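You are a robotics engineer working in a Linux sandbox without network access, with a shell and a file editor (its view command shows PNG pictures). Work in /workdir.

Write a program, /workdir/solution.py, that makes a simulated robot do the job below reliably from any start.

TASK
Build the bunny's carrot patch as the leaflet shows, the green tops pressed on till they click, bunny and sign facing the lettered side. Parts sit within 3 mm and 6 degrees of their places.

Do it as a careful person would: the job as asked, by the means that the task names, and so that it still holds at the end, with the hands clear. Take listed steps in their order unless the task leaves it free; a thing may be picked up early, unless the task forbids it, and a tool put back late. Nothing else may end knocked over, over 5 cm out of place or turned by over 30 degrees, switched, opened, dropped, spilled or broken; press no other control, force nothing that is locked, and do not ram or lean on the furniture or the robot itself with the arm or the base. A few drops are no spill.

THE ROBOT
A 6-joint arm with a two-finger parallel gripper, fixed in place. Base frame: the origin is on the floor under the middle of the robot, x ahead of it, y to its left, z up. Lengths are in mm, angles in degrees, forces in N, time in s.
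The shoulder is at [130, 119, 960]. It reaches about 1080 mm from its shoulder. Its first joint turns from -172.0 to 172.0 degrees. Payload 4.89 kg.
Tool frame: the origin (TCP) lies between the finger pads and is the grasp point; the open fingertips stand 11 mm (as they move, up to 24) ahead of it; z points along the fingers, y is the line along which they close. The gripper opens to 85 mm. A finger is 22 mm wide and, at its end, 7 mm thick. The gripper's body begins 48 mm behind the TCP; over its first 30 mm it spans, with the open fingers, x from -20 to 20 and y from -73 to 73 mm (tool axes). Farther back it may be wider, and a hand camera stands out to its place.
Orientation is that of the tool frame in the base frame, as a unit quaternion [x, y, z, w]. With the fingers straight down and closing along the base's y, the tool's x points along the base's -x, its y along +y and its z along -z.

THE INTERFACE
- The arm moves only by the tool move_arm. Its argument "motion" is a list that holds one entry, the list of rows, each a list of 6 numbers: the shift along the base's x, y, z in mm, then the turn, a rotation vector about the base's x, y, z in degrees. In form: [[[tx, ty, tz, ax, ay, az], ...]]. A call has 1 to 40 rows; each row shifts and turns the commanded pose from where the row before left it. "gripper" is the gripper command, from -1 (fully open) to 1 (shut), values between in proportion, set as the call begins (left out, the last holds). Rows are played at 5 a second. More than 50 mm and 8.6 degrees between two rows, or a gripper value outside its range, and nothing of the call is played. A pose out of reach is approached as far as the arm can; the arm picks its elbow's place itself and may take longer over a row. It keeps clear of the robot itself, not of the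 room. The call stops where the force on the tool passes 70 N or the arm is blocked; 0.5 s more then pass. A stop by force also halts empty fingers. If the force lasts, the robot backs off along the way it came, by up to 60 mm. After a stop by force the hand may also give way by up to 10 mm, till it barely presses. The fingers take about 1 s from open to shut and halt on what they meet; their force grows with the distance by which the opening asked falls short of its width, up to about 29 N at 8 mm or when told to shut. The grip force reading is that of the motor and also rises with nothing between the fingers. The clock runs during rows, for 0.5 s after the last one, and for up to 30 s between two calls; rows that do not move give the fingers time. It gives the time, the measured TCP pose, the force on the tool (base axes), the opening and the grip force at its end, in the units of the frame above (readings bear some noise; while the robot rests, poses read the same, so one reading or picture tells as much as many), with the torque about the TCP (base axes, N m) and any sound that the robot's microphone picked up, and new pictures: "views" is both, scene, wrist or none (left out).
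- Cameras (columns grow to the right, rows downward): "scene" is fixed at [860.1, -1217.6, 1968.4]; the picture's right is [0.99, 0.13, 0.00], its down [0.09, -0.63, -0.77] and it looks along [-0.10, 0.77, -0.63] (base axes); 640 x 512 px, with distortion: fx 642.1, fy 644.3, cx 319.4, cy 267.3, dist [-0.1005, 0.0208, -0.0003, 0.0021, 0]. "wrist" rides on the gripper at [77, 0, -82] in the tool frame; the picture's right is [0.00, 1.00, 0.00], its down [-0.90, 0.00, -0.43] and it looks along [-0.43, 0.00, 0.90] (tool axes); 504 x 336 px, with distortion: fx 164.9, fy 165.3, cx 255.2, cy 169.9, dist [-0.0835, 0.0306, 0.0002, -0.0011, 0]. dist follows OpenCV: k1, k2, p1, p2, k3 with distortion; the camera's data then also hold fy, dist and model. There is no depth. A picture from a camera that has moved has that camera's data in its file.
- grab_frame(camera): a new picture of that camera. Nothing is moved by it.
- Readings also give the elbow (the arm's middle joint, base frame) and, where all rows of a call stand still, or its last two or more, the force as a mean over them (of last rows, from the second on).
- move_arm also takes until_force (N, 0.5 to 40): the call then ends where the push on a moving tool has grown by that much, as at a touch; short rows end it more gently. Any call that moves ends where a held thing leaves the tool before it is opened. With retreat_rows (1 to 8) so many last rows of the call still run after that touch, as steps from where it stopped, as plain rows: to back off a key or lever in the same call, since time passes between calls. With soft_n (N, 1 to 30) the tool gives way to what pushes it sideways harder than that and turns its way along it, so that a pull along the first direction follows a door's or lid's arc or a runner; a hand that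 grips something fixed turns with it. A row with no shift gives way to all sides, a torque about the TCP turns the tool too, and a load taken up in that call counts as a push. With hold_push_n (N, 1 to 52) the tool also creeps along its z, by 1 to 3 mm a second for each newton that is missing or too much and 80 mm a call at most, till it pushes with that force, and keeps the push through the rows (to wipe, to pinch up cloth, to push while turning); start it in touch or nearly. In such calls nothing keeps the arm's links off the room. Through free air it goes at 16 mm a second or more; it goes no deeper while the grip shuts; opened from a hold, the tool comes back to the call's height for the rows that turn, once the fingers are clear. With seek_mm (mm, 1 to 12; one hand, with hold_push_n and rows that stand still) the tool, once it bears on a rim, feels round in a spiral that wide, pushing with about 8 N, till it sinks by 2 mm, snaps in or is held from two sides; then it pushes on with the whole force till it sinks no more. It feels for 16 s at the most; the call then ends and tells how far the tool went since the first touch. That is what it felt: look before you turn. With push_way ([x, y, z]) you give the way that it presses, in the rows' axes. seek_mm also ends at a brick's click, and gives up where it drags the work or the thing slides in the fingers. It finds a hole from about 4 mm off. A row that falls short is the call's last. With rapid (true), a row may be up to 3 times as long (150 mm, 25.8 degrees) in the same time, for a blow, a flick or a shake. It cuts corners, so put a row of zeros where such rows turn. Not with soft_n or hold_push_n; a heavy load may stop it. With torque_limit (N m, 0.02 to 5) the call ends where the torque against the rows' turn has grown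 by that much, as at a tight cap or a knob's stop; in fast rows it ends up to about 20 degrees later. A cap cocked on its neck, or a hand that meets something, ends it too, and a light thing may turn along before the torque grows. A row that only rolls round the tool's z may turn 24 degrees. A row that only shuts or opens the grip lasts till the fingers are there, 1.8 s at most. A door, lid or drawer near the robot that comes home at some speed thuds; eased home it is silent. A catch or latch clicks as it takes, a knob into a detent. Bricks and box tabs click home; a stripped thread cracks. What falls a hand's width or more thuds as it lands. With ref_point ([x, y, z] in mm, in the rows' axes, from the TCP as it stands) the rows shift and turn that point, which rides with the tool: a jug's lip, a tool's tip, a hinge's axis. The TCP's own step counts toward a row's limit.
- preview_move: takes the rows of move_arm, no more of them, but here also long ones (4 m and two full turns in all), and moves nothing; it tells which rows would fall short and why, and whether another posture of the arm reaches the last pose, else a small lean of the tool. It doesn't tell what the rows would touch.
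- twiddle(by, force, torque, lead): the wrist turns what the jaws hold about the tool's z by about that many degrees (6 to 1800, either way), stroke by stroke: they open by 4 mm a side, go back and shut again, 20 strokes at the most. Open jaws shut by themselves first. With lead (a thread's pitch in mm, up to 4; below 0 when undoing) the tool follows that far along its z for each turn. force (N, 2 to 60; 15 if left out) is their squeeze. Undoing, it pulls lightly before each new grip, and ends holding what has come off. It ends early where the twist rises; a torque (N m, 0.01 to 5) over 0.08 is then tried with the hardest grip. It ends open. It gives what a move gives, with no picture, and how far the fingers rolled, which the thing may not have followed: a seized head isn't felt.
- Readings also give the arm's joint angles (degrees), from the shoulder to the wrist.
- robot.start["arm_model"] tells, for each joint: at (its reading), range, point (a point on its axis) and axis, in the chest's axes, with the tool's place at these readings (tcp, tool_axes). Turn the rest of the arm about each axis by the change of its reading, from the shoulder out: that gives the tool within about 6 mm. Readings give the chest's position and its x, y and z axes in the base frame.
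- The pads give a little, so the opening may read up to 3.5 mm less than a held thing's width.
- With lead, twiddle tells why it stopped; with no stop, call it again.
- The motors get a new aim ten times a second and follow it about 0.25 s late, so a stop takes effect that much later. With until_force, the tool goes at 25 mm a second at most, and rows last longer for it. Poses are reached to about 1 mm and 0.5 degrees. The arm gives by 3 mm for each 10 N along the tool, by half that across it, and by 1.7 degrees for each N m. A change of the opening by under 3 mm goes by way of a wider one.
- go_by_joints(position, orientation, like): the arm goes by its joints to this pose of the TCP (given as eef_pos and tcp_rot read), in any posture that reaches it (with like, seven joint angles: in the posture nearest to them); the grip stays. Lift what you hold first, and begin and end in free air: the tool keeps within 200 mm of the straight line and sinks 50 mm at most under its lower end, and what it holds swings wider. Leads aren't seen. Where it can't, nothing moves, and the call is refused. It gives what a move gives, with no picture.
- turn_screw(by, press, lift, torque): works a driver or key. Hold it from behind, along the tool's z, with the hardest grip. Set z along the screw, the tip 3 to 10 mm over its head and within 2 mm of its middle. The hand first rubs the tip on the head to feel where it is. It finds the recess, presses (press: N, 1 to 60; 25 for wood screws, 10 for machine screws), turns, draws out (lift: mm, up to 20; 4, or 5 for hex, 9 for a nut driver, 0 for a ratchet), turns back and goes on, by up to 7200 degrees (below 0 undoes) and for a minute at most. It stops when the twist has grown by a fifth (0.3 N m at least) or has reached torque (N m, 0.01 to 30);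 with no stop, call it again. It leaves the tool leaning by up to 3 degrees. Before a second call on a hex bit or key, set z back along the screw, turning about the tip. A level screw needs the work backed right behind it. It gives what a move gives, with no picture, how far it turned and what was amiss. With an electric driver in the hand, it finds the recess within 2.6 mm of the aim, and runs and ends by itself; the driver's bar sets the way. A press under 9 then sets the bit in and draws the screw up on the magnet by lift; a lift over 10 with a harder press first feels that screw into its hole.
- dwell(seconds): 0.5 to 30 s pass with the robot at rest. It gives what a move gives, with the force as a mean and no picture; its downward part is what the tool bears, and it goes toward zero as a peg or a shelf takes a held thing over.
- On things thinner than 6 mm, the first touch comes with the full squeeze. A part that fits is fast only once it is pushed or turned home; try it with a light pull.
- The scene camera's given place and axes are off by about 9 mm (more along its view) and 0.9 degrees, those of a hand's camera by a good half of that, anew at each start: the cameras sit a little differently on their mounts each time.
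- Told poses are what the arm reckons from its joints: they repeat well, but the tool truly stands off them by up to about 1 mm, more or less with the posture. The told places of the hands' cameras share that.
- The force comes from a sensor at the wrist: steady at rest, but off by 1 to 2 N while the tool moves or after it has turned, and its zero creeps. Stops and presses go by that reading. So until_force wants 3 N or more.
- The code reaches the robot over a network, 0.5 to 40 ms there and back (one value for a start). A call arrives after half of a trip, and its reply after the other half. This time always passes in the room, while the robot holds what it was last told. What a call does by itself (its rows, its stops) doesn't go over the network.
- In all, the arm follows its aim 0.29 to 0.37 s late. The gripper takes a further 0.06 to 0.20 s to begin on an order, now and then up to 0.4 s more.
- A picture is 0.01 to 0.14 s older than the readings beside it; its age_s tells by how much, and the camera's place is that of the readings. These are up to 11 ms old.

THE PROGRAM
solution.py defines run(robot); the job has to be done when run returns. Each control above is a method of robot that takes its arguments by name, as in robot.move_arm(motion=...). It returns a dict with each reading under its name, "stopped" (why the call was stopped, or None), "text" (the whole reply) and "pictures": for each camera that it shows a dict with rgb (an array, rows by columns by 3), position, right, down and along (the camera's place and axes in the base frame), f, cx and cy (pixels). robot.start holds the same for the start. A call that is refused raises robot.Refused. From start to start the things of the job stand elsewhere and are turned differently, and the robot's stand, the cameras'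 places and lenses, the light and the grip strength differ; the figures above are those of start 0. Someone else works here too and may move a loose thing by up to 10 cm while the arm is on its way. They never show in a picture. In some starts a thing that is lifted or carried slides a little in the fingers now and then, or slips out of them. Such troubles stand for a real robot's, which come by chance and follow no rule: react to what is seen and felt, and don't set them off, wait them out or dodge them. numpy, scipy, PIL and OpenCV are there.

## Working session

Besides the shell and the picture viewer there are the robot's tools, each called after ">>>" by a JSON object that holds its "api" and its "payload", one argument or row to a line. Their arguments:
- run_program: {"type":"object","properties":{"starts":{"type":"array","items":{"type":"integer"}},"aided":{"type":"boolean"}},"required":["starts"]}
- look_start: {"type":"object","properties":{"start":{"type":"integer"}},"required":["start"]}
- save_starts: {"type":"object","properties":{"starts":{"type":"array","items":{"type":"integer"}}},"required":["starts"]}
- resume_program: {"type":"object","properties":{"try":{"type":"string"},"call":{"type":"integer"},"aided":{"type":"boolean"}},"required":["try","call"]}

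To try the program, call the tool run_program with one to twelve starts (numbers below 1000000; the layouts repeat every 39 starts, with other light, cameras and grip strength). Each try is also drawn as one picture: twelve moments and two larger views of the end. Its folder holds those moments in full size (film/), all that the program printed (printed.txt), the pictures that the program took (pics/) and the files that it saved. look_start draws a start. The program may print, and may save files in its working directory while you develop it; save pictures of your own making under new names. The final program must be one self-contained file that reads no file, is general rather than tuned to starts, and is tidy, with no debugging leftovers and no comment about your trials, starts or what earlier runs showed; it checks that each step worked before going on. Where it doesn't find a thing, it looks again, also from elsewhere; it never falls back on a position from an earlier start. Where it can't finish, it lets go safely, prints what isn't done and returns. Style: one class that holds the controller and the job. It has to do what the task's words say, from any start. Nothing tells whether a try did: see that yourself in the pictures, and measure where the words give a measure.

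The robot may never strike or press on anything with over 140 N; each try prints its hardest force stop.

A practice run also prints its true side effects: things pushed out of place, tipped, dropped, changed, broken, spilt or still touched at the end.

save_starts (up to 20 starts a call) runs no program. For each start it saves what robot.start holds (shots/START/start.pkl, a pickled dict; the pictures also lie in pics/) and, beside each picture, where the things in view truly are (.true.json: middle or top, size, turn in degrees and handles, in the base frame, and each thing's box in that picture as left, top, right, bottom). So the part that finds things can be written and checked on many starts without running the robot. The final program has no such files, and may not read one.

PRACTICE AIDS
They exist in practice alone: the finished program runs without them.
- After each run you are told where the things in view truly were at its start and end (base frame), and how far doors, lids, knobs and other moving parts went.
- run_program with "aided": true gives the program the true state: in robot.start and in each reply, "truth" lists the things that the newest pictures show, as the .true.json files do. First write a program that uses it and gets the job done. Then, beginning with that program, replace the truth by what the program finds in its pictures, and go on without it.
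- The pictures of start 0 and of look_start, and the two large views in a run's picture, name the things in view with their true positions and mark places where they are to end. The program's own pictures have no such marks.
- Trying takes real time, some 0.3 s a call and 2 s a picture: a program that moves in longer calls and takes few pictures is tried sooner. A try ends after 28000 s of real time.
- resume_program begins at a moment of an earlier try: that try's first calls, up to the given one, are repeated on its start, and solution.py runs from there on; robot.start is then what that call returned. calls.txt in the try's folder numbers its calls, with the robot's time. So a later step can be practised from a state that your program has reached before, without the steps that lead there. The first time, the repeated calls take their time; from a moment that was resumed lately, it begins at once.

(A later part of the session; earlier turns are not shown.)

```bash
cd /workdir && cat src/00_head.py src/05_init.py src/10_geom.py src/20_shapes.py
```

```text
"""Builds the bunny's carrot patch in the order of the leaflet.

Lengths are in mm and angles in degrees. Each part has its origin in the middle of its foot, z up,
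x along its width and its front towards -y. Poses are 4 x 4 matrices.
"""
import contextlib
import itertools

import cv2
import numpy as np
from scipy.optimize import least_squares
from scipy.spatial import ConvexHull
from scipy.spatial.transform import Rotation

TABLE = 740.0
BED_TOP, POST_TOP, RACK_TOP, TRAY_TOP, HOLDER_FLOOR = 30.0, 86.0, 20.0, 24.0, 6.0
CARROT_HOLES = ((-50.0, -24.0), (0.0, -24.0), (50.0, -24.0))
SIGN_HOLE, BUNNY_HOLE = (-42.0, 26.0), (42.0, 26.0)
RACK_SLOTS = ((-75.0, 'short fence'), (-25.0, 'short fence'), (25.0, 'long fence'), (75.0, 'long fence'))
TRAY_PEGS = ((-62.0, -70.0), (0.0, -70.0), (62.0, -70.0))
TRAY_SIGN = (-45.0, 70.0)
LEAFLET_FACE = np.array([[1, 0, 0, 0], [0, 0.892, 0.452, -96.5], [0, -0.452, 0.892, 0], [0, 0, 0, 1]])
HOLE_DEPTH, CARROT_SHOULDER, PEG_LENGTH = 22.0, 73.0, 9.0
ROUND, HOLDERS = ('carrot', 'top'), ('bed', 'rack', 'tray')
LIGHT, DARK, PLAIN = (1, 1, 1), (-1, -1, -1), (0, 0, 0)

# The least turn about its upright after which a part looks the same.
SYMMETRY = {'long fence': 180, 'short fence': 180, 'sign': 360, 'bunny': 360, 'carrot': 15, 'top': 72}

# Where the pads may take a part from its top: x, z, the hand's yaws, the width there, and how much to shun it.
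HOLDS = {'long fence': [(0, z, (0, 180), 6.0, cost) for z, cost in ((30, 0), (38, 5), (46, 14))] +
                       [(x, z, (0, 180), 6.0, cost) for z, cost in ((38, 14), (46, 24)) for x in (-69, 69)],
         'short fence': [(0, z, (0, 180), 6.0, cost) for z, cost in ((30, 0), (38, 5), (46, 14))],
         'sign': [(0, z, (0, 180), 8.0, cost) for z, cost in ((95, 0), (114, 6))],
         'bunny': [(0, 88, (0, 180), 14.4, 0), (0, 85, (90, 270), 33.6, 6), (0, 116, (0, 180), 13.0, 14)],
         'carrot': [(0, z, range(0, 360, 15), 26.4, cost) for z, cost in ((46, 0), (56, 3))],
         'top': [(0, 21, range(18, 360, 36), 21.0, 0)]}
LEANS = (0, -8, 8, -16, 16, -24, 24, -32, 32, -40, 40, -48, 48, -56, 56, -64, 64)
SKEWS = (0, -15, 15, -25, 25)

# Where they may take a part that lies on its side: x, z, the width there, their dip below its middle, the cost.
SIDE_HOLDS = {'long fence': [(x, 26.1, 52.2, 2.1, abs(x) / 5) for x in (-9.8, 9.8, -29.5, 29.5, -49.2, 49.2)],
              'short fence': [(x, 26.1, 52.2, 2.1, abs(x) / 5) for x in (0, -18.2, 18.2, -36.4, 36.4)],
              'sign': [(0, 112, 58.0, 3.2, 0), (0, 75, 14.0, 3.2, 0), (0, 50, 14.0, 3.2, 8)],
              'bunny': [(0, 84, 33.6, 6.0, 0), (0, 50, 45.0, 6.0, 0), (0, 14, 27.6, 6.0, 12)],
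              'carrot': [(0, 60, 26.4, 12.0, 0), (0, 42, 23.6, 10.3, 6)],
              'top': [(0, 34, 21.0, 7.5, 0), (0, 10, 15.0, 6.5, 6)]}
SIDE_LEANS = (1, 20, 30, 38, 46, 54, 62, -20, -28)

# Where to feel for a hole that was missed: along the pads and across them. A carrot has twice the play.
OFFSETS = ((0, 0), (0, 0), (1.2, 0), (-1.2, 0), (0, 1.1), (0, -1.1), (2.4, 0), (-2.4, 0))
PAD_AHEAD, TAKING_PLAY, LEAVING_PLAY, LEAST_GAP, MOST_COST = 12.0, 15.0, 8.0, 2.0, 70.0

# Log of red and of blue over green, against the table's: middle and spread; then the range of log brightness.
COLOURS = {'table': (0.0, 0.0, 0.045, 0.045, -1.3, 0.6), 'walnut': (0.31, -0.05, 0.08, 0.08, -1.4, -0.35),
           'pine': (0.26, -0.15, 0.05, 0.06, -0.6, 0.6), 'beige': (0.19, -0.055, 0.045, 0.05, -1.1, 0.4),
           'white': (0.11, 0.075, 0.05, 0.05, -0.9, 0.9), 'orange': (0.75, -0.75, 0.22, 0.35, -1.6, 0.4),
           'yellow': (0.25, -0.95, 0.12, 0.3, -1.2, 0.5), 'leaf': (-0.32, -0.62, 0.2, 0.28, -1.8, 0.0)}

SHOULDER = np.array([60.0, 0.0, 960.0])
UPPER_ARM, FOREARM, OFFSET, WRIST, HAND, LINK_RADIUS = 425.0, 392.25, 134.0, 100.0, 242.0, 52.0
SPARE_REACH, LEAST_RADIUS, FARTHEST = 5.0, 270.0, 1150.0
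ROW_SHIFT, ROW_TURN = 42.0, 8.0
DEAD_BAND = np.array([0.7, 0.7, 0.7, 0.32, 0.32, 0.32])
MOUNT_SPREAD = np.array([6.0, 6.0, 6.0, 0.5, 0.5, 0.5])
ABOVE_PARTS, DRAW_BACK, SEATED, MOST_MOVES = 160.0, 42.0, 7.0, 18
BATCH = 3000
DOWN = np.diag([-1.0, 1.0, -1.0, 1.0])


class Record:
    """A bundle of named values."""

    def __init__(self, **values):
        self.__dict__.update(values)


class Trouble(Exception):
    """A step did not work."""


class Missing(Trouble):
    """A thing is not where it was."""

    def __init__(self, thing):
        super().__init__(f'the {thing.kind} is not where it was')
        self.thing = thing


class CarrotPatch:
    """The controller and the job."""

    def __init__(self, robot):
        self.robot = robot
        self.reply = robot.start
        self.random = np.random.default_rng(0)
        self.finger_cache = {}
        self.shapes = self.build_shapes()
        self.things = []
        self.held, self.clicked = None, False
        self.table = TABLE
        self.green = None
        self.bed = self.leaflet = self.rack = self.tray = None
        self.overview, self.excused, self.failed_poses = [], [], []
        self.command = self.tool()
        data, eye = robot.start['pictures']['wrist'], np.eye(4)
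        eye[:3, :3] = Rotation.from_matrix(np.array([data['right'], data['down'], data['along']]).T).as_matrix()
        eye[:3, 3] = data['position']
        self.told_mount = np.linalg.inv(self.command) @ eye
        self.mount = self.told_mount.copy()

    # ------------------------------------------------------------------ poses and solids

    @staticmethod
    def pose(x=0.0, y=0.0, z=0.0, yaw=0.0):
        c, s = np.cos(np.radians(yaw)), np.sin(np.radians(yaw))
        return np.array([[c, -s, 0, x], [s, c, 0, y], [0, 0, 1, z], [0, 0, 0, 1.0]])

    @staticmethod
    def twist(shift=(0, 0, 0), turn=(0, 0, 0)):
        T = np.eye(4)
        T[:3, :3] = Rotation.from_rotvec(np.array(turn, float), degrees=True).as_matrix()
        T[:3, 3] = shift
        return T

    @staticmethod
    def untwist(T):
        return np.r_[T[:3, 3], Rotation.from_matrix(T[:3, :3]).as_rotvec(degrees=True)]

    @staticmethod
    def apply(T, points):
        return np.asarray(points, float) @ T[:3, :3].T + T[:3, 3]

    @staticmethod
    def yaw_of(T):
        return float(np.degrees(np.arctan2(T[1, 0], T[0, 0])))

    @staticmethod
    def tilt_of(T):
        return float(np.degrees(np.arccos(min(1.0, abs(T[2, 2]))))) if T[2, 2] > 0 else 90.0

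    @staticmethod
    def batches(array, size=BATCH):
        return [array[k:k + size] for k in range(0, len(array), size)]

    def box(self, x0, x1, y0, y1, z0, z1):
        return self.grid((x0, x1), (y0, y1), (z0, z1))

    @staticmethod
    def grid(xs, ys, zs):
        return np.array([[x, y, z] for x in xs for y in ys for z in zs], float)

    @staticmethod
    def slab(outline, thickness):
        return np.array([[x, y, z] for x, z in outline for y in (-thickness / 2, thickness / 2)], float)

    @staticmethod
    def oval(x, z, rx, rz, lean=0.0, count=24):
        a, b = np.linspace(0, 2 * np.pi, count, endpoint=False), np.radians(lean)
        u, v = rx * np.cos(a), rz * np.sin(a)
        return np.c_[x + u * np.cos(b) + v * np.sin(b), z - u * np.sin(b) + v * np.cos(b)]

    @staticmethod
    def lathe(profile, count=32):
        turns = np.linspace(0, 2 * np.pi, count, endpoint=False)
        return np.array([[r * np.cos(a), r * np.sin(a), z] for r, z in profile for a in turns])

    @staticmethod
    def solid(points):
        """A convex body: its corners, bounding planes and bounding sphere."""
        hull = ConvexHull(points)
        corners = hull.points[hull.vertices]
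        middle = (corners.min(0) + corners.max(0)) / 2
        outline = hull.points
        if len(corners) <= 16:
            outline = np.vstack([corners + part * (corner - corners) for corner in corners for part in (0, 0.25, 0.5)])
        return Record(hull=hull, corners=corners, outline=outline, planes=np.unique(hull.equations.round(6), axis=0),
                      middle=middle, radius=np.linalg.norm(corners - middle, axis=1).max())

    def shape(self, bodies, marks=(), step=2.5, tints=()):
        """A union of convex bodies, with points along its edges and along flat marks on it.

        An edge row holds point, tangent, the normals of its two faces, and the colour direction in
        which the inner side differs from the outer one. A mark is (closed outline, normal, tint).
        """
        solids = [self.solid(points) for points in bodies]
        rows = []

        def along(a, b, first, second, colour, is_mark):
            length = np.linalg.norm(b - a)
            count = max(1, int(round(length / step)))
            for part in (np.arange(count) + 0.5) / count:
                rows.append(np.r_[a + part * (b - a), (b - a) / length, first, second, colour,
                                  length / count / step, is_mark])

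        for body, tint in itertools.zip_longest(solids, tints, fillvalue=PLAIN):
            hull = body.hull
            for face, corners in enumerate(hull.simplices):
                for k, other in enumerate(hull.neighbors[face]):
                    first, second = hull.equations[face, :3], hull.equations[other, :3]
                    if other > face and first @ second < 0.99999:
                        along(*hull.points[np.delete(corners, k)], first, second, tint, 0)
        edges = np.array(rows)
        first, second = edges[:, 6:9], edges[:, 9:12]
        buried = np.zeros(len(edges), bool)
        for a, b in ((first, second), (second, first)):
            probe = edges[:, :3] + 0.2 * a - 0.05 * b
            for body in solids:
                buried |= (probe @ body.planes[:, :3].T + body.planes[:, 3]).max(1) < 0
        rows = list(edges[~buried])
        for outline, normal, colour in marks:
            outline, normal = np.array(outline, float), np.array(normal, float)
            for a, b in zip(outline, np.roll(outline, -1, 0)):
                out = np.cross(b - a, normal)
                out *= np.sign(out @ (a - outline.mean(0))) / np.linalg.norm(out)
                along(a, b, normal, out, colour, 1)
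        corners = np.vstack([body.corners for body in solids])
        return Record(solids=solids, edges=np.array(rows), low=corners.min(0), high=corners.max(0))

    def hidden(self, eye, points, solids):
        """Which of the points are screened from the eye by these solids (all in one frame)."""
        rays = points - eye
        lengths = np.linalg.norm(rays, axis=1)
        rays = rays / lengths[:, None]
        result = np.zeros(len(points), bool)
        for body in solids:
            to = body.middle - eye
            near = np.flatnonzero(~result & (to @ to - np.clip(rays @ to, 0, None) ** 2 < body.radius ** 2))
            if len(near):
                rate = rays[near] @ body.planes[:, :3].T
                gap = -(body.planes[:, :3] @ eye + body.planes[:, 3] + 0.03)
                reach = gap / np.where(np.abs(rate) < 1e-9, 1e-9, rate)
                enter = np.where(rate < -1e-9, reach, 0.0).max(1)
                leave = np.minimum(np.where(rate > -1e-9, reach, 1e9).min(1), lengths[near] - 0.05)
                result[near] = enter < leave
        return result
    # ------------------------------------------------------------------ the kit and the hand

    def build_shapes(self):
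        def ring(x, y, z, radius):
            return [(u, v, z) for u, v in self.oval(x, y, radius, radius, count=20)], (0, 0, 1), DARK

        def frame(x, y, z, length, width):
            corners = ((-1, -1), (1, -1), (1, 1), (-1, 1))
            return [(x + a * length / 2, y + b * width / 2, z) for a, b in corners], (0, 0, 1), DARK

        bodies = [self.box(-113, 113, -79, 79, 0, BED_TOP)]
        for a in (-1, 1):
            for b in (-1, 1):
                for x0, x1, y0, y1 in ((96.1, 109.8, 62.1, 75.8), (90.1, 96.1, 69.8, 75.8),
                                       (103.8, 109.8, 56.1, 62.1), (90.1, 96.1, 56.1, 62.1)):
                    bodies.append(self.box(a * x0, a * x1, b * y0, b * y1, BED_TOP, POST_TOP))
        marks = [ring(x, y, BED_TOP, 9.4) for x, y in CARROT_HOLES]
        marks += [frame(*SIGN_HOLE, BED_TOP, 15.6, 9.6), frame(*BUNNY_HOLE, BED_TOP, 29.6, 15.6)]
        shapes = {'bed': self.shape(bodies, marks)}
        shapes['rack'] = self.shape([self.box(-107.5, 107.5, -95, 95, 0, RACK_TOP)], step=4)
        marks = [ring(x, 0, TRAY_TOP, 9.4) for x, _ in TRAY_PEGS] + [frame(45, 70, TRAY_TOP, 29.6, 15.6)]
        shapes['tray'] = self.shape([self.box(-95, 95, -105, 105, 0, TRAY_TOP)], marks, 3)
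        for kind, length, count in (('long fence', 190, 10), ('short fence', 122, 7)):
            bodies = [self.box(6 - length / 2, length / 2 - 6, -1.9, 1.9, z, z + 8) for z in (9.1, 29.5)]
            for x in np.linspace(-0.5, 0.5, count) * (length - 12.9):
                picket = ((-6.45, 0), (6.45, 0), (6.45, 45.4), (0, 52.2), (-6.45, 45.4))
                bodies.append(self.slab([(x + u, z) for u, z in picket], 5.7))
            shapes[kind] = self.shape(bodies, step=2)
        shapes['sign'] = self.shape([self.box(-7, 7, -4, 4, 0, 101), self.box(-29, 29, -4, 4, 100, 130)], step=2)
        bodies = [self.box(-13.8, 13.8, -7, 7, 0, 40), self.slab(self.oval(0, 50, 22.5, 25.6), 14),
                  self.slab(self.oval(0, 84.3, 16.8, 15.2), 14)]
        bodies += [self.slab(self.oval(9.5 * side, 112.2, 5.9, 19.1, 10.2 * side), 13) for side in (-1, 1)]
        shapes['bunny'] = self.shape(bodies, step=2)
        bodies = [self.lathe(((7.9, 0), (8.6, 22))),
                  self.lathe(((8.6, 22), (10.2, 32), (11.6, 42), (12.6, 52), (13.2, 61), (13, 67), (9.2, 73))),
                  self.lathe(((3, 72), (3, 79.5), (1.7, 82)), 16)]
        shapes['carrot'] = self.shape(bodies, step=1.5, tints=[(1, 0, -1)] * 2)
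        leaf = self.lathe(((2.6, 0), (3.3, 11), (3.0, 22), (0.6, 31.5)), 10)
        bodies = [self.apply(self.pose(yaw=yaw) @ self.twist((1.9, 0, 17), (0, 17.6, 0)), leaf)
                  for yaw in range(0, 360, 72)]
        bodies.insert(0, self.lathe(((7.5, 0), (7.5, 19.7))))
        shapes['top'] = self.shape(bodies, step=1.5, tints=[(-0.5, 1, -0.7)] * 6)
        plan = self.apply(LEAFLET_FACE, ((53, 0, 15), (149, 0, 15), (149, 0, 85), (53, 0, 85)))
        shapes['leaflet'] = self.shape([self.apply(LEAFLET_FACE, self.box(-210, 210, 0.1, 1, 0, 297))],
                                       [(plan, -LEAFLET_FACE[:3, 1], DARK)], 6)
        shapes['leaflet'].solids.append(self.solid(self.box(-214, 214, -92, 100, 0, 3)))
        self.add_blocks(shapes)
        self.add_probes(shapes)
        return shapes

    def add_blocks(self, shapes):
        """Rough bodies to keep clear of: frame, half sizes and the radius of the upright edges."""
        def block(half_x, half_y, low, high, x=0.0, y=0.0, corner=0.0, frame=np.eye(4)):
            return frame @ self.pose(x, y, (low + high) / 2), np.array([half_x, half_y, (high - low) / 2]), corner

        for shape in shapes.values():
            shape.blocks = [block(shape.high[0], shape.high[1], 0, shape.high[2])]
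        shapes['bed'].blocks = [block(113, 79, 0, BED_TOP)] + [block(10, 10, 0, POST_TOP, x, y)
                                                               for x in (-100, 100) for y in (-66, 66)]
        shapes['sign'].blocks = [block(7, 4, 0, 100), block(29, 4, 100, 130)]
        shapes['bunny'].blocks = [block(22.5, 7, 0, 66), block(17.5, 7, 66, 131)]
        shapes['carrot'].blocks = [block(0, 0, 0, 73, corner=13.3), block(0, 0, 73, 82, corner=3)]
        shapes['top'].blocks = [block(0, 0, 0, 47, corner=11.5)]
        shapes['leaflet'].blocks = [block(212, 20, 0, 299, y=19, frame=LEAFLET_FACE), block(212, 97, 0, 12),
                                    block(212, 35, 0, 267, y=65), block(1500, 200, 0, 1500, y=300)]

    def add_probes(self, shapes):
        """Points that show a colour (weight above 0) or lie beside it (below 0), for the coarse search."""
        def border(half_x, half_y, z):
            parts = (-0.85, -0.3, 0.3, 0.85)
            return np.vstack([self.grid(np.multiply(parts, half_x), (-half_y, half_y), (z,)),
                              self.grid((-half_x, half_x), np.multiply(parts, half_y), (z,))])

        for kind, colour in (('bed', 'walnut'), ('rack', 'pine'), ('tray', 'pine')):
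            x, y, z = np.minimum(shapes[kind].high, (200, 200, BED_TOP))
            shapes[kind].probes = [(colour, 1.0, np.vstack([[(0, 0, z)], border(x - 9, y - 9, z)])),
                                   (colour, -0.5, border(x + 12, y + 12, z)), ('table', 0.5, border(x + 14, y + 14, 0))]
        shapes['bed'].probes.append(('white', 0.3, self.grid((-103, 103), (-69, 69), (POST_TOP - 8,))))
        for kind in ('long fence', 'short fence'):
            x = shapes[kind].high[0]
            shapes[kind].probes = [('white', 1.0, self.grid(np.array([0, -0.9, -0.45, 0.45, 0.9]) * x, (0,), (33, 13))),
                                   ('white', -0.5, np.vstack([self.grid((-x - 14, x + 14), (0,), (33, 13)),
                                                              self.grid((-0.6 * x, 0.6 * x), (0,), (-12, 64))]))]
        shapes['sign'].probes = [('yellow', 1.0, self.grid((0, -22, 22), (0,), (108, 122))),
                                 ('pine', 0.4, self.grid((0,), (0,), (25, 50, 75))),
                                 ('yellow', -0.5, self.grid((-38, 0, 38), (0,), (90, 140)))]
        inner = [(0, 0, 50), (0, 0, 8), (0, 0, 25), (-15, 0, 50), (15, 0, 50), (0, 0, 70), (-9, 0, 85), (9, 0, 85),
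                 (-10, 0, 114), (10, 0, 114)]
        outer = np.vstack([self.grid((-32, 32), (0,), (20, 55, 100)), self.grid((0,), (-20, 20), (20, 55, 100))])
        shapes['bunny'].probes = [('beige', 1.0, np.array(inner, float)), ('beige', -0.4, outer)]
        shapes['carrot'].probes = [('orange', 1.0, self.grid((0,), (0,), (50, 8, 22, 36, 66))),
                                   ('orange', -0.4, self.lathe(((22, 25), (26, 60)), 6))]
        for kind in ('bunny', 'carrot'):
            shapes[kind].probes.append(('table', 0.5, self.lathe(((30, 0), (55, 0)), 6)))
        shapes['top'].probes = [('leaf', 1.0, self.grid((0,), (0,), (18, 5, 28))),
                                ('leaf', -0.4, self.lathe(((20, 15),), 6))]
        paper = np.vstack([self.grid((-180, -25, 25, 180), (0,), (25, 65)),
                           self.grid((-185, -85, 15, 120), (0,), (105, 245))])
        drawings = np.vstack([self.grid((-152, -51, 51, 152), (0,), (132, 213)),
                              self.grid((-120, -85, 75, 125), (0,), (45,))])
        ground = np.vstack([self.grid((-195, -100, 0, 100, 195), (-112,), (0,)), self.grid((-228, 228), (-85,), (0,))])
        plan = self.grid((101, 72, 130), (0,), (45, 32))
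        shapes['leaflet'].probes = [(colour, share, self.apply(LEAFLET_FACE, points)) for colour, share, points in
                                    (('walnut', 0.7, plan), ('white', 1.0, paper), ('white', -1.0, drawings))]
        shapes['leaflet'].probes.append(('table', 0.7, ground))

    @staticmethod
    def finger_tip(width):
        """How far the fingertips stand ahead of the TCP at this opening."""
        return 24 - 57 + np.sqrt(57 ** 2 - (width / 2 - 5.5) ** 2)

    def finger_solids(self, width):
        """The fingers, their links and the palm as the hand camera sees them, in the tool frame."""
        width = round(width)
        if width not in self.finger_cache:
            y, tip = width / 2, self.finger_tip(width)
            parts = ((11.5, ((y, tip), (y + 8, tip), (y + 15, tip - 12), (y + 15, tip - 38), (y, tip - 38))),
                     (19.5, ((y + 1, tip - 43), (y + 8, tip - 37), (y + 16, tip - 43), (22, -85), (6, -85))),
                     (14, ((y + 8, tip - 40), (y + 24, tip - 48), (y + 31, tip - 55), (73, -85), (60, -100),
                           (20, -85))))
            bodies = [self.box(-19, 19, -20, 20, -80, -49), self.lathe([(38, -72 - 4 * k) for k in range(16)], 24)]
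            for side in (-1, 1):
                for half, outline in parts:
                    bodies.append([(x, side * u, z) for u, z in outline for x in (-half, half)])
            self.finger_cache[width] = [self.solid(np.array(body, float)) for body in bodies]
        return self.finger_cache[width]
```

```bash
cd /workdir && cat src/30_fit.py src/35_search.py
```

```text
    # ------------------------------------------------------------------ pictures

    def make_view(self, reply):
        """A picture of the hand camera with its lens, the tool's pose, and its colours in two forms."""
        data = reply['pictures']['wrist']
        rgb = np.asarray(data['rgb'], np.float32)[..., :3]
        view = Record(rgb=rgb, tool=self.tool(), width=self.reply['width'],
                      focal=np.array([data['f'], data.get('fy', data['f'])]),
                      centre=np.array([data['cx'], data['cy']]), dist=np.array(data.get('dist', np.zeros(5)), float))
        view.linear = cv2.GaussianBlur((rgb / 255) ** 2, (0, 0), 0.6)
        view.log = np.log(cv2.GaussianBlur(rgb, (0, 0), 0.8) + 12)
        view.colours = {}
        return view

    def eye(self, view):
        return view.tool @ self.mount

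    def project(self, view, points):
        """Pixels of points in the base frame; what the lens can't see lands far outside."""
        eye = self.eye(view)
        q = (points - eye[:3, 3]) @ eye[:3, :3]
        depth = np.maximum(q[..., 2], 1e-3)
        x, y = np.clip(q[..., 0] / depth, -4, 4), np.clip(q[..., 1] / depth, -4, 4)
        k1, k2, p1, p2, k3 = view.dist
        r = x * x + y * y
        gain = 1 + r * (k1 + r * (k2 + r * k3))
        uv = np.stack([x * gain + 2 * p1 * x * y + p2 * (r + 2 * x * x),
                       y * gain + p1 * (r + 2 * y * y) + 2 * p2 * x * y], -1) * view.focal + view.centre
        limit = 1.5 * np.sum((np.array(view.rgb.shape[1::-1]) / 2 / view.focal) ** 2)
        uv[(q[..., 2] < 5) | (r > limit)] = -1000.0
        return uv

    @staticmethod
    def sample(image, uv, method=cv2.INTER_LINEAR):
        flat = np.asarray(uv, np.float32).reshape(-1, 2)
        count = len(flat)
        grid = np.zeros((count // 1024 + 1, 1024, 2), np.float32)
        grid.reshape(-1, 2)[:count] = flat
        values = cv2.remap(image, grid, None, method, borderMode=cv2.BORDER_REPLICATE)
        return values.reshape((-1,) + image.shape[2:])[:count].reshape(np.shape(uv)[:-1] + image.shape[2:])

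    @staticmethod
    def inside(view, uv, margin=3):
        rows, columns = view.rgb.shape[:2]
        return (uv[..., 0] > margin) & (uv[..., 0] < columns - 1 - margin) & \
            (uv[..., 1] > margin) & (uv[..., 1] < rows - 1 - margin)

    def pose_in(self, view, thing):
        return view.tool @ thing.in_hand if thing.in_hand is not None else thing.pose

    def in_sight(self, view, points, skip=()):
        """Which points lie in the picture, screened neither by the hand nor by a known thing."""
        seen = self.inside(view, self.project(view, points))
        eye = self.eye(view)[:3, 3]
        screens = [(self.pose_in(view, thing), self.shapes[thing.kind].solids) for thing in self.things
                   if thing not in skip]
        for pose, solids in screens + [(view.tool, self.finger_solids(view.width))]:
            if seen.any():
                back = np.linalg.inv(pose)
                seen[seen] = ~self.hidden(self.apply(back, eye), self.apply(back, points[seen]), solids)
        return seen

    def own_edges(self, view, thing):
        """The edge rows that the thing turns to the camera, with the outward side in columns 9 to 11."""
        shape, pose = self.shapes[thing.kind], self.pose_in(view, thing)
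        eye = self.apply(np.linalg.inv(pose), self.eye(view)[:3, 3])
        edges = shape.edges
        sight = eye - edges[:, :3]
        sight /= np.linalg.norm(sight, axis=1)[:, None]
        first, second = np.sum(edges[:, 6:9] * sight, 1), np.sum(edges[:, 9:12] * sight, 1)
        mark = edges[:, 16] > 0
        outline = ~mark & (first * second < 0)
        sharp = np.sum(edges[:, 6:9] * edges[:, 9:12], 1) < 0.75
        crease = ~mark & sharp & (np.minimum(first, second) > 0.15)
        end_on = np.abs(np.sum(edges[:, 3:6] * sight, 1)) > 0.97
        keep = (outline | crease | (mark & (first > 0.2))) & ~end_on
        edges, crease, mark = edges[keep], crease[keep], mark[keep]
        edges[~mark, 9:12] += edges[~mark, 6:9]
        beyond = eye + 3 * (edges[:, :3] + 0.5 * edges[:, 9:12] - eye)
        inner = ~mark & (crease | self.hidden(eye, beyond, shape.solids))
        edges[inner, 12:15], edges[inner, 16] = 0, -1
        edges[inner & (thing.kind not in HOLDERS), 15] *= 0.5
        edges[mark, 15] *= 2
        return edges[~self.hidden(eye, edges[:, :3], shape.solids)]

    def visible_edges(self, view, thing):
        """The thing's edge rows that show in the picture."""
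        pose = self.pose_in(view, thing)
        edges = self.own_edges(view, thing) if thing.in_hand is None else thing.noted
        edges = edges[self.in_sight(view, self.apply(pose, edges[:, :3]), [thing])]
        if thing.in_hand is not None:
            return self.against_bed(view, self.apply(pose, edges[:, :3]), edges)
        for other in self.others(thing):
            if other.kind == thing.kind and thing.kind in ROUND:
                back = np.linalg.inv(other.pose)
                eye = self.apply(back, self.eye(view)[:3, 3])
                beyond = eye + 3 * (self.apply(back @ pose, edges[:, :3] + 0.5 * edges[:, 9:12]) - eye)
                edges = edges[~self.hidden(eye, beyond, self.shapes[other.kind].solids)]
        return edges

    def against_bed(self, view, points, edges):
        """Edges of a held part: those before a post are dropped, those before a hole are lighter than it."""
        back = np.linalg.inv(self.bed.pose)
        eye, points = self.apply(back, self.eye(view)[:3, 3]), self.apply(back, points)
        fall = np.maximum(eye[2] - points[:, 2:], 1e-3)
        on_bed, on_posts = (eye + (points - eye) * (eye[2] - z) / fall for z in (BED_TOP, POST_TOP))
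        holes = np.array(CARROT_HOLES + (SIGN_HOLE, BUNNY_HOLE))
        at_hole = np.linalg.norm(on_bed[:, None, :2] - holes, axis=2).min(1) < 22
        edges[at_hole & (points[:, 2] < BED_TOP + 40) & ~edges[:, 12:15].any(1), 12:15] = LIGHT
        at_post = np.all(np.abs(np.abs(on_posts[:, :2]) - (100, 66)) < 14, 1)
        return edges[~(at_post & (points[:, 2] < POST_TOP + 40))]

    def edge_geometry(self, view, thing, edges):
        """For edge rows: points, pixels, outward normals, pixel motion per mm, and weights."""
        pose = self.pose_in(view, thing)
        points = self.apply(pose, edges[:, :3])
        uv = self.project(view, points)
        rate = np.stack([self.project(view, points + 0.1 * axis) - uv for axis in np.eye(3)], -1) / 0.1
        tangent = np.einsum('nij,nj->ni', rate, edges[:, 3:6] @ pose[:3, :3].T)
        size = np.linalg.norm(tangent, axis=1) + 1e-9
        normal = np.c_[tangent[:, 1], -tangent[:, 0]] / size[:, None]
        outward = np.einsum('nij,nj->ni', rate, edges[:, 9:12] @ pose[:3, :3].T)
        normal *= np.where(np.sum(normal * outward, 1) < 0, -1, 1)[:, None]
        return points, uv, normal, rate, edges[:, 15] * np.minimum(size, 1.5)

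    @staticmethod
    def edge_strength(step, tint):
        """From 0 to 1: how much a step of log colour, inner less outer, looks like this edge."""
        size = np.linalg.norm(step, axis=-1)
        agree = np.sum(step * tint, -1) >= 0
        return size ** 2 / (size ** 2 + 0.12 ** 2) * np.where(agree, 1.0, 0.1)

    def find_edges(self, view, uv, normal, tint, reach):
        """Along each normal: the offset in pixels of the likeliest edge, and its strength."""
        offsets = np.arange(-np.ceil(reach) - 1.5, np.ceil(reach) + 1.6, 0.5)
        line = uv[:, None] + offsets[None, :, None] * normal[:, None]
        side = 0.7 * np.c_[-normal[:, 1], normal[:, 0]][:, None]
        profile = (self.sample(view.linear, line + side, cv2.INTER_CUBIC) +
                   self.sample(view.linear, line - side, cv2.INTER_CUBIC)).clip(0) / 2
        size = np.linalg.norm(profile[:, :-2] - profile[:, 2:], axis=2)
        log = np.log(255 * np.sqrt(profile) + 12)
        step = 2 * (log[:, 1:-3] - log[:, 3:-1])
        strength, contrast = self.edge_strength(step, tint[:, None]), np.linalg.norm(step, axis=2)
        before, here, after = size[:, :-2], size[:, 1:-1], size[:, 2:]
        peak = (here >= before) & (here > after)
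        where = offsets[2:-2] + 0.25 * (before - after) / np.minimum(before - 2 * here + after, -1e-9) * peak
        merit = peak * strength * np.sqrt(contrast)
        best = np.argmax(merit * np.exp(-0.5 * (where / (0.6 * reach)) ** 2), 1)
        index = np.arange(len(uv))
        return where[index, best], (peak * strength)[index, best]

    @staticmethod
    def twist_rate(points, frame):
        """How points move per mm and degree of a shift and turn in a frame's own axes."""
        axes = frame[:3, :3].T
        turn = np.radians(np.cross(axes[None], (points - frame[:3, 3])[:, None]))
        return np.concatenate([np.broadcast_to(axes, turn.shape), turn], 1).transpose(0, 2, 1)

    def nudge(self, thing, change, pivot):
        """Moves the thing's estimate by a shift and turn about a frame that rides on it."""
        motion = pivot @ self.twist(change[:3], change[3:]) @ np.linalg.inv(pivot)
        if thing.in_hand is not None:
            thing.in_hand = thing.in_hand @ motion
        else:
            self.shift(thing, thing.pose @ motion)

    def shift(self, thing, pose):
        """Sets a thing's estimate; what stands in it goes along."""
        for rider in self.riders(thing):
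            self.shift(rider, pose @ np.linalg.inv(thing.pose) @ rider.pose)
        thing.pose = pose

    def riders(self, thing):
        return [other for other in self.things if other.holder is thing]

    def align(self, views, thing, spread, pivot=np.eye(4), tries=1500):
        """Coarse search round the estimate for the pose whose edges meet those of the pictures."""
        spread = np.array(spread, float)
        for scale in (1.0, 0.35):
            changes = self.random.uniform(-1, 1, (tries, 6)) * spread * scale
            changes[0] = 0
            score = np.zeros(tries)
            for view in views:
                edges = self.visible_edges(view, thing)
                if not len(edges):
                    continue
                share = max(1, len(edges) * len(views) // 500)
                edges = edges[::share]
                points, uv, normal, rate, weight = self.edge_geometry(view, thing, edges)
                motion = rate @ self.twist_rate(points, self.pose_in(view, thing) @ pivot)
                span = 1.0 + scale
                for part, tally in zip(self.batches(changes, 300), self.batches(score, 300)):
                    moved = uv + np.einsum('nij,hj->hni', motion, part)
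                    step = self.sample(view.log, moved - span * normal) - self.sample(view.log, moved + span * normal)
                    tally += share * self.edge_strength(step / span, edges[:, 12:15]) @ weight
            score *= 1 - 0.02 * np.sum((changes / np.maximum(spread, 1e-6)) ** 2, 1)
            self.nudge(thing, changes[np.argmax(score)], pivot)

    def refine(self, views, thing, spread, pivot=np.eye(4), mount_spread=None, reaches=(3, 2, 1.5, 1.2, 1.2)):
        """Least squares on edges for a thing's pose and, if asked, the hand camera's mount.

        The spreads are the expected errors of the estimates. Gives the share of the edges that were
        met (support) and the amount of edge in sight.
        """
        jitter = [0.3, 0.3, 0.3, 0.03, 0.03, 0.03] if len(views) > 1 and thing.in_hand is None else np.zeros(6)
        prior = np.r_[spread, np.zeros(6) if mount_spread is None else mount_spread, np.tile(jitter, len(views))]
        prior = 1 / np.maximum(prior, 1e-4) ** 2
        total, sighted = np.zeros(len(prior)), []
        met, amount = 0.0, 0.0
        for count, reach in enumerate(reaches):
            if count in (0, 2):
                sighted = [self.visible_edges(view, thing) for view in views]
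            rows, misses, weights, amount = [], [], [], 0.0
            for k, (view, edges) in enumerate(zip(views, sighted)):
                if not len(edges):
                    continue
                points, uv, normal, rate, weight = self.edge_geometry(view, thing, edges)
                across = np.einsum('ni,nij->nj', normal, rate)[:, None]
                row = np.zeros((len(uv), len(prior)))
                row[:, :6] = (across @ self.twist_rate(points, self.pose_in(view, thing) @ pivot))[:, 0]
                camera = -(across @ self.twist_rate(points, self.eye(view)))[:, 0]
                row[:, 6:12] = camera
                own = slice(12 + 6 * k, 18 + 6 * k)
                row[:, own] = camera
                uv = uv + (camera @ total[own])[:, None] * normal
                miss, strength = self.find_edges(view, uv, normal, edges[:, 12:15], reach)
                rows.append(row)
                misses.append(miss)
                weights.append(weight * strength)
                amount += weight.sum()
            if not rows:
                return Record(support=0.0, amount=0.0)
            rows, misses, weights = np.vstack(rows), np.concatenate(misses), np.concatenate(weights)
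            change = np.zeros(len(prior))
            for _ in range(6):
                trust = weights / (1 + ((misses - rows @ change) / (0.3 * reach)) ** 2) ** 2 / 0.6 ** 2
                normal_matrix = rows.T @ (rows * trust[:, None]) + np.diag(prior)
                change = np.linalg.solve(normal_matrix, rows.T @ (trust * misses) - prior * total)
            met = weights[np.abs(misses - rows @ change) < 0.7].sum()
            total += change
            self.nudge(thing, change[:6] * (np.array(spread) > 0), pivot)
            if mount_spread is not None:
                self.mount = self.mount @ self.twist(change[6:9], change[9:12])
        return Record(support=met / amount, amount=amount)

    # ------------------------------------------------------------------ finding things by their colours

    @staticmethod
    def hues(view):
        log = np.log(cv2.GaussianBlur(view.rgb, (0, 0), 0.9) + 4)
        return np.stack([log[..., 0] - log[..., 1], log[..., 2] - log[..., 1], log[..., 1]], -1)

    def learn_green(self, views):
        """Takes the table's green, the commonest greenish colour, as the measure for all colours."""
        hues = np.concatenate([self.hues(view)[::2, ::2].reshape(-1, 3) for view in views])
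        weight = np.clip(-hues[:, 0] - hues[:, 1] - 0.12, 0, 0.12) * (hues[:, 2] > np.log(55))
        counts, reds, blues = np.histogram2d(hues[:, 0], hues[:, 1], 100, ((-0.6, 0.4), (-0.6, 0.4)), weights=weight)
        red, blue = np.unravel_index(np.argmax(cv2.GaussianBlur(counts, (0, 0), 1.5)), counts.shape)
        near = np.hypot(hues[:, 0] - reds[red] - 0.005, hues[:, 1] - blues[blue] - 0.005) < 0.035
        self.green = np.median(hues[near & (weight > 0)], 0)

    def colour_map(self, view, name):
        if name not in view.colours:
            red, blue, red_spread, blue_spread, dark, light = COLOURS[name]
            hues = self.hues(view) - self.green
            distance = ((hues[..., 0] - red) / red_spread) ** 2 + ((hues[..., 1] - blue) / blue_spread) ** 2
            lit = np.clip(np.minimum(hues[..., 2] - dark, light - hues[..., 2]) / 0.15 + 0.5, 0, 1)
            view.colours[name] = (lit / (1 + (distance / 2.5) ** 2)).astype(np.float32)
        return view.colours[name]

    def open_area(self, view, screens):
        """A mask of the picture that is 0 on the hand and on the given things."""
        mask = np.ones(view.rgb.shape[:2], np.uint8)
        bodies = [(self.pose_in(view, thing), self.shapes[thing.kind].solids) for thing in screens]
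        for pose, solids in bodies + [(view.tool, self.finger_solids(view.width))]:
            for body in solids:
                uv = self.project(view, self.apply(pose, body.outline))
                uv = uv[uv[:, 0] > -999].round().astype(np.int32)
                if len(uv) > 2:
                    cv2.fillConvexPoly(mask, cv2.convexHull(uv), 0)
        mask[[0, -1]] = mask[:, [0, -1]] = 0
        return cv2.erode(mask, np.ones((3, 3), np.uint8)).astype(np.float32)

    def colour_score(self, views, masks, probes, poses):
        """For each pose: how well the probes meet their colours, 1 at best."""
        if len(poses) > BATCH:
            return np.concatenate([self.colour_score(views, masks, probes, part) for part in self.batches(poses)])
        score = np.zeros(len(poses))
        for colour, share, local in probes:
            points = np.einsum('nij,kj->nki', poses[:, :3, :3], local) + poses[:, None, :3, 3]
            met, amount = np.full(len(poses), 0.15 * (share < 0)), np.full(len(poses), 0.15)
            for view, mask in zip(views, masks):
                uv = self.project(view, points)
                distance = np.linalg.norm(poses[:, :3, 3] - self.eye(view)[:3, 3], axis=1)
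                weight = self.sample(mask, uv) * np.minimum(450 / distance, 1)[:, None] ** 2 / len(local)
                met += np.sum(weight * self.sample(self.colour_map(view, colour), uv), 1)
                amount += weight.sum(1)
            score += abs(share) * np.log(0.05 + 0.95 * (met / amount if share > 0 else 1 - met / amount))
        return np.exp(score / sum(abs(share) for _, share, _ in probes))

    def colour_at(self, views, masks, colour, points, radius):
        """For each point: how well the colour shows close round it."""
        poses = np.tile(np.eye(4), (len(points), 1, 1))
        poses[:, :3, 3] = points
        return self.colour_score(views, masks, [(colour, 1.0, self.lathe(((radius, 0),), 3))], poses)

    def scatter(self, pose, spread, count, pivot):
        """Random poses round this one; the spread is along the base's axes, about the pivot point."""
        changes = self.random.normal(size=(count, 6)) * spread
        changes[0] = 0
        turns, middle = Rotation.from_rotvec(changes[:, 3:], degrees=True).as_matrix(), self.apply(pose, pivot)
        poses = np.tile(pose, (count, 1, 1))
        poses[:, :3, :3] = turns @ pose[:3, :3]
        poses[:, :3, 3] = turns @ (pose[:3, 3] - middle) + middle + changes[:, :3]
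        return poses

    def candidates(self, views, thing, centre, radius, yaws, screens):
        """The likeliest poses, by colour, of a thing that stands on the table within a circle: (score, pose)."""
        shape, back = self.shapes[thing.kind], np.linalg.inv(thing.pose)
        probes = list(shape.probes)
        for rider in self.riders(thing):
            probes += [(colour, 0.15 * share, self.apply(back @ rider.pose, local))
                       for colour, share, local in self.shapes[rider.kind].probes]
        masks = [self.open_area(view, screens) for view in views]
        step = float(np.clip(shape.high[0] / 8, 6, 14))
        offsets, (colour, _, (core, *_)) = np.arange(-radius, radius + 1, step), probes[0]
        cells = self.grid(offsets + centre[0], offsets + centre[1], (self.table + core[2],))
        cells = cells[np.linalg.norm(cells[:, :2] - centre[:2], axis=1) <= radius]
        seen = self.colour_at(views, masks, colour, cells, step / 2)
        likely = cells[np.argsort(-seen)[:min(np.sum(seen > 0.2), 2500)]]
        trials = np.repeat([self.pose(yaw=yaw) for yaw in yaws], len(likely), 0)
        trials[:, :3, 3] = np.tile(likely, (len(yaws), 1)) - trials[:, :3, :3] @ core
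        scores = self.colour_score(views, masks, probes, trials) if len(trials) else np.zeros(0)
        spread, found = np.array([step / 2, step / 2, 0, 0, 0, 6.0 * (len(yaws) > 1)]), []
        while len(found) < 4 and len(scores) and scores.max() > 0.25:
            pose = first = trials[np.argmax(scores)]
            for scale in (1.0, 1.0, 0.5, 0.3):
                poses = self.scatter(pose, scale * spread, 200, core)
                fine = self.colour_score(views, masks, probes, poses)
                pose = poses[np.argmax(fine)]
            found.append((fine.max(), pose))
            apart = np.linalg.norm(trials[:, :3, 3] - first[:3, 3], axis=1) > 5 * step
            turned = np.einsum('nij,ij->n', trials[:, :3, :3], first[:3, :3]) < 1 + 2 * np.cos(np.radians(40))
            trials, scores = trials[apart | turned], scores[apart | turned]
        return sorted(found, key=lambda entry: -entry[0])
```

```bash
cd /workdir && cat src/80_handle.py src/90_job.py; cat tmp/t59.py
```

```text
    # ------------------------------------------------------------------ taking and setting parts

    def way_down(self, goal):
        """The poses of the goal's column that lie below the tool, downwards."""
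        poses = self.column(goal, self.load())
        return [step for step in poses[:0:-1][1::2] if step[2, 3] < self.command[2, 3] - 5] + poses[:1]

    def take(self, thing, grasp):
        """Grips the part."""
        self.travel(self.column(thing.pose @ grasp.tool, None, DRAW_BACK)[-1])
        self.set_width(grasp.opening)
        view = self.look()
        self.track([view], thing)
        self.watch(view)
        goal = thing.pose @ grasp.tool
        self.failed_poses.append(goal)
        self.go(self.column(goal, None, DRAW_BACK)[:4:-1][1::2] + [self.drawn_back(goal)])
        self.track([self.look()], thing)
        goal = thing.pose @ grasp.tool
        self.follow([self.drawn_back(goal), goal], 5, until_force=6)
        miss = self.untwist(np.linalg.inv(self.tool()) @ goal)
        if np.linalg.norm(miss[:3]) < 3:
            self.set_width(0)
        if abs(self.reply['width'] - grasp.width) > grasp.slack or np.linalg.norm(miss[:3]) >= 3:
            self.back_off(grasp.opening)
            raise Missing(thing)
        self.failed_poses.pop()
        miss = self.untwist(np.linalg.inv(self.tool()) @ goal)
        thing.seats, thing.grasp = [self.as_seat(thing)], grasp
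        thing.in_hand = self.twist(miss[:3] * (1, 0, 1), miss[3:] * (0, 1, 0)) @ grasp.in_hand
        self.held, thing.holder = thing, None
        self.note_held(self.look())

    def back_off(self, width):
        """Opens the fingers so wide and draws them back."""
        self.set_width(width)
        self.follow([self.drawn_back(self.command)], 10)

    def aim(self, seat, place, rise=0.0):
        """The tool pose that has the held part so far above its place."""
        return self.pose(z=rise) @ self.seat_pose(seat, place) @ np.linalg.inv(self.held.in_hand)

    def sight(self, seat):
        """Looks at the seat and at the held part. Gives the picture, and whether the part has moved in the fingers."""
        view = self.look()
        moved = self.track_held(view)
        if seat.holder is not None:
            self.track([view], seat.holder)
        return view, moved

    def hover(self, seat, place):
        """Brings the held part just above a place on the seat that the hand can reach, and gives that place."""
        thing, height = self.held, 0 if place is None else 2
        for _ in range(8):
            if place is not None:
                alike = Record(**{**vars(seat), 'places': [other for other in seat.places if other.pose is place.pose]})
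                place, cost = self.best_place(thing, thing.in_hand, thing.grasp, alike)
            if place is None or cost >= MOST_COST:
                (place, cost), height = self.best_place(thing, thing.in_hand, thing.grasp, seat), 0
            if cost >= MOST_COST or height == 3:
                return place if cost < MOST_COST else None
            if height == 0:
                self.travel(self.column(self.aim(seat, place), self.load())[-1])
            elif height == 1 and self.follow(self.way_down(self.aim(seat, place, seat.depth + 18)), until_force=8):
                height = 0
                continue
            view, moved = self.sight(seat)
            if height == 0:
                self.watch(view)
            height = 3 if height else int(not moved)
        return None

    def lower(self, seat, place, offset):
        """Lowers the held part till it touches. Gives whether it did, and the height then left above its place."""
        def down(*stages):
            poses, last = [], self.command[2, 3] - self.aim(seat, place)[2, 3]
            for rise, step in stages:
                rise = max(rise, place.short or rise)
                if rise < last - 0.1:
                    heights = np.linspace(last, rise, int(np.ceil((last - rise) / step)) + 1)[1:]
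                    poses += [self.pose(*offset) @ self.aim(seat, place, height) for height in heights]
                    last = rise
            return self.follow(poses, until_force=4) is not None

        entering, rest = (seat.depth - 7, 1.8), ((5, 4), (-12, 1.8))
        touched = down(entering, *rest) if seat.depth < 30 else down(entering) or down(*rest)
        return touched, self.tool()[2, 3] - self.aim(seat, place)[2, 3]

    def set_down(self, seat):
        """Carries the held part to the seat, lowers it till it stands there, and lets go. Tells whether it did."""
        thing, place = self.held, None
        snaps = thing.kind == 'top' and seat.holder is not None
        for offset in OFFSETS:
            place = self.hover(seat, place)
            if place is None:
                return False
            chosen = self.new_seat(seat.holder, [place.pose], seat.depth)
            thing.seats = thing.seats[:1] + [chosen] * (not snaps)
            offset = (self.upright(self.command) @ np.r_[offset, 0])[:2] * (2 if thing.kind == 'carrot' else 1)
            self.go([self.pose(*offset) @ self.aim(seat, place, seat.depth + 5)])
            self.clicked = False
            touched, height = self.lower(seat, place, offset)
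            if snaps:
                home = self.clicked or (height < seat.depth - 4 and self.press_on())
            else:
                home = height < place.short + 3 if place.short else touched and height < SEATED
            if home:
                self.release(chosen)
                return True
            self.go([self.pose(z=seat.depth + 18 - height) @ self.command], 10)
        self.failed_poses.append(self.aim(seat, place))
        return False

    def press_on(self):
        """Presses the held top on till it clicks, and tells whether it has."""
        for force in (8, 14, 24):
            if not self.clicked:
                self.follow([self.pose(z=-12) @ self.command], 1, until_force=force)
        return self.clicked

    def release(self, seat):
        thing = self.held
        thing.pose, thing.holder, thing.depth = self.seat_pose(seat, seat.places[0]), seat.holder, seat.depth
        self.held = thing.in_hand = None
        self.back_off(thing.grasp.width + LEAVING_PLAY)

    def check_seated(self, views, thing):
        """Checks that the part is seen in its seat."""
        seat = self.as_seat(thing)
        self.track(views, thing)
        self.shift(thing, self.seat_pose(seat, seat.places[0]))

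    def in_seat(self, thing, seat):
        return thing.holder is seat.holder and any(self.apart(thing, thing.pose, self.seat_pose(seat, place)) < 4
                                                   for place in seat.places)

    # ------------------------------------------------------------------ the job

    def carry(self, thing, seat):
        """Takes the part, unless it is held, and sets it on the seat. Tells whether that could be done."""
        if self.held is None:
            grasp = self.plan(thing, seat)[0]
            if grasp is None:
                return False
            self.take(thing, grasp)
        return self.set_down(seat)

    def rest(self, thing, goals):
        """Sets the part down where it is easier to take. Tells whether that could be done."""
        if any(self.carry(thing, rest) for rest in self.rests(thing, goals)):
            thing.lost, expected = True, thing.pose
            if self.examine([], thing, [expected]) and self.apart(thing, expected, thing.pose) < 12:
                thing.lost = False
            else:
                thing.pose = expected
        elif self.held is not None:
            self.lay_down()
        else:
            return False
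        return True

    def strays(self, thing):
        """The other parts that stand or lie free."""
        return [other for other in self.unplaced() if other.holder is None and other is not thing]

    def blockers(self, thing, seat):
        """The loose parts without which this one could go straight to its seat."""
        for other in self.strays(thing):
            self.things.remove(other)
            free = self.plan(thing, seat)[0] is not None
            self.things.append(other)
            if free:
                yield other

    def advance(self, thing, seat):
        """Brings the part to its seat, or else does the next best thing to help it there."""
        if self.held is None and not thing.front_known:
            self.find_front(thing)
        if thing.front_known and self.carry(thing, seat):
            self.check_seated([self.look()], thing)
        elif not self.rest(thing, [seat]):
            blocker = next(self.blockers(thing, seat), None) if thing.front_known else None
            if blocker is None or not self.rest(blocker, []):
                self.dislodge(thing if blocker is None or self.tilt_of(thing.pose) > 45 else blocker)

    def handiest(self, kind, seat):
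        """Of the loose parts of a kind, one that has fallen on the bed, or else the one that is easiest to bring."""
        def bother(part):
            if self.gaps(self.points_of(part) - (0, 0, 8), 0, [self.bed]).min() < -4:
                return -1.0
            cost = self.plan(part, seat)[1]
            return cost if cost < MOST_COST else cost + self.plan(part, None)[1]

        parts = [part for part in self.unplaced() if part.kind == kind]
        if not parts:
            raise Trouble(f'no {kind} is left')
        return min(parts, key=bother) if len(parts) > 1 else parts[0]

    def unplaced(self):
        """The parts that are not built in."""
        return [thing for thing in self.things if thing.kind in SYMMETRY and self.base_of(thing) is not self.bed]

    def install(self, kind, seat):
        """Does one step of the leaflet, with the part that is easiest to bring there."""
        self.excused, self.failed_poses, troubles = [], [], []
        for _ in range(MOST_MOVES):
            try:
                if self.held is not None and self.held.kind != kind:
                    self.lay_down()
                for lost in [other for other in self.things if other.lost]:
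                    self.find_again(lost)
                if any(thing.kind == kind and self.in_seat(thing, seat) for thing in self.things):
                    return
                self.advance(self.held or self.handiest(kind, seat), seat)
            except Missing as trouble:
                trouble.thing.lost = True
            except Trouble as trouble:
                troubles.append(trouble)
                if len(troubles) > 2:
                    raise
        raise Trouble(f'the {kind} could not be set in its place')

    def survey(self):
        self.find_bed_and_leaflet()
        self.calibrate()
        self.find_holders()
        self.find_loose_parts()

    def inspect(self):
        """Looks at the patch from all round, and tells whether each part is seen in its place."""
        views = self.views_round(self.apply(self.bed.pose, (0, 0, POST_TOP)), (-120, -40, 40, 120), 30)
        for thing in self.things:
            try:
                if thing.kind in SYMMETRY:
                    self.check_seated(views, thing)
            except Missing as trouble:
                trouble.thing.lost = True
        return not any(thing.lost for thing in self.things)

    def build(self):
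        """Does the leaflet's steps, and goes through them again if the last look shows a part out of its place."""
        self.survey()
        for _ in range(3):
            for kind, seat in self.steps():
                self.install(kind, seat)
            if self.inspect():
                return
        raise Trouble('not all parts are seen in their places')

    def withdraw(self):
        """Leaves the hand empty and well above everything."""
        for let_go in (self.lay_down, self.put_down):
            with contextlib.suppress(Trouble):
                if self.held is not None:
                    let_go()
        with contextlib.suppress(Trouble):
            way_up = self.column(self.command)
            self.follow(way_up[1:] + [self.within_reach(self.pose(z=60) @ way_up[-1])])

    def work(self):
        try:
            self.build()
            print('The carrot patch is built.')
        except Exception as trouble:
            left = [thing.kind for thing in self.things if thing.lost or thing in self.unplaced()]
            print(f'Not done: {trouble}.', 'Not in place: ' + ', '.join(left) + '.' if left else 'Nothing is built.')
        self.withdraw()
from dev import *
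import time
KIND={'wooden carrot':'carrot','wooden bunny':'bunny','carrot top':'top','carrot sign':'sign','short picket fence':'short fence','long picket fence':'long fence'}
J=make(0)
def case(n):
    run,k,prev,o=pickle.load(open(f'/workdir/tmp/held/{n:03d}.pkl','rb'))
    j=J; j.random=np.random.default_rng(0); restore(j,prev); v0=view(j,prev)
    if j.held is None: return None
    t0=j.held.in_hand; restore(j,o); v=view(j,o); t=j.held
    if t is None: return None
    if not hasattr(t.grasp,'firm'): t.grasp=Record(firm=o['width']<15 and t.kind!='top',tool=np.linalg.inv(t0))
    t.in_hand=t0; j.note_held(v0)
    return j,t,v,o,run,k,v0
def err(j,t,v,o):
    P=v.tool@t.in_hand; c=j.apply(P,(0,0,j.shapes[t.kind].high[2]/2)); X=[x for x in o.get('truth',[]) if KIND.get(x['name'])==t.kind]
    if not X: return None
    x=min(X,key=lambda x:np.linalg.norm(np.array(x['centre'])-c))
    return np.linalg.norm(c-x['centre']),abs(np.degrees(np.arccos(np.clip(P[2,2],-1,1)))-x['tilt'])
if __name__=='__main__':
    N=len(glob.glob('/workdir/tmp/held/*')); bad=tot=0; t0=time.time()
    for n in (map(int,sys.argv[3:]) if len(sys.argv)>3 else range(int(sys.argv[1]),N,int(sys.argv[2]))):
        c=case(n)
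        if c is None: continue
        j,t,v,o,run,k,v0=c; b=err(j,t,v,o)
        if b is None or b[0]>40 or b[1]>40: continue
        j.track_held(v); a=err(j,t,v,o); tot+=1
        if a[0]>4 or a[1]>3.5: bad+=1; print(n,run,k,t.kind,f'x{t.grasp.tool[0,3]:.0f} before {b[0]:.0f}mm {b[1]:.0f}d after {a[0]:.0f}mm {a[1]:.0f}d',flush=True)
    print('bad',bad,'of',tot,f'{time.time()-t0:.0f}s')
```

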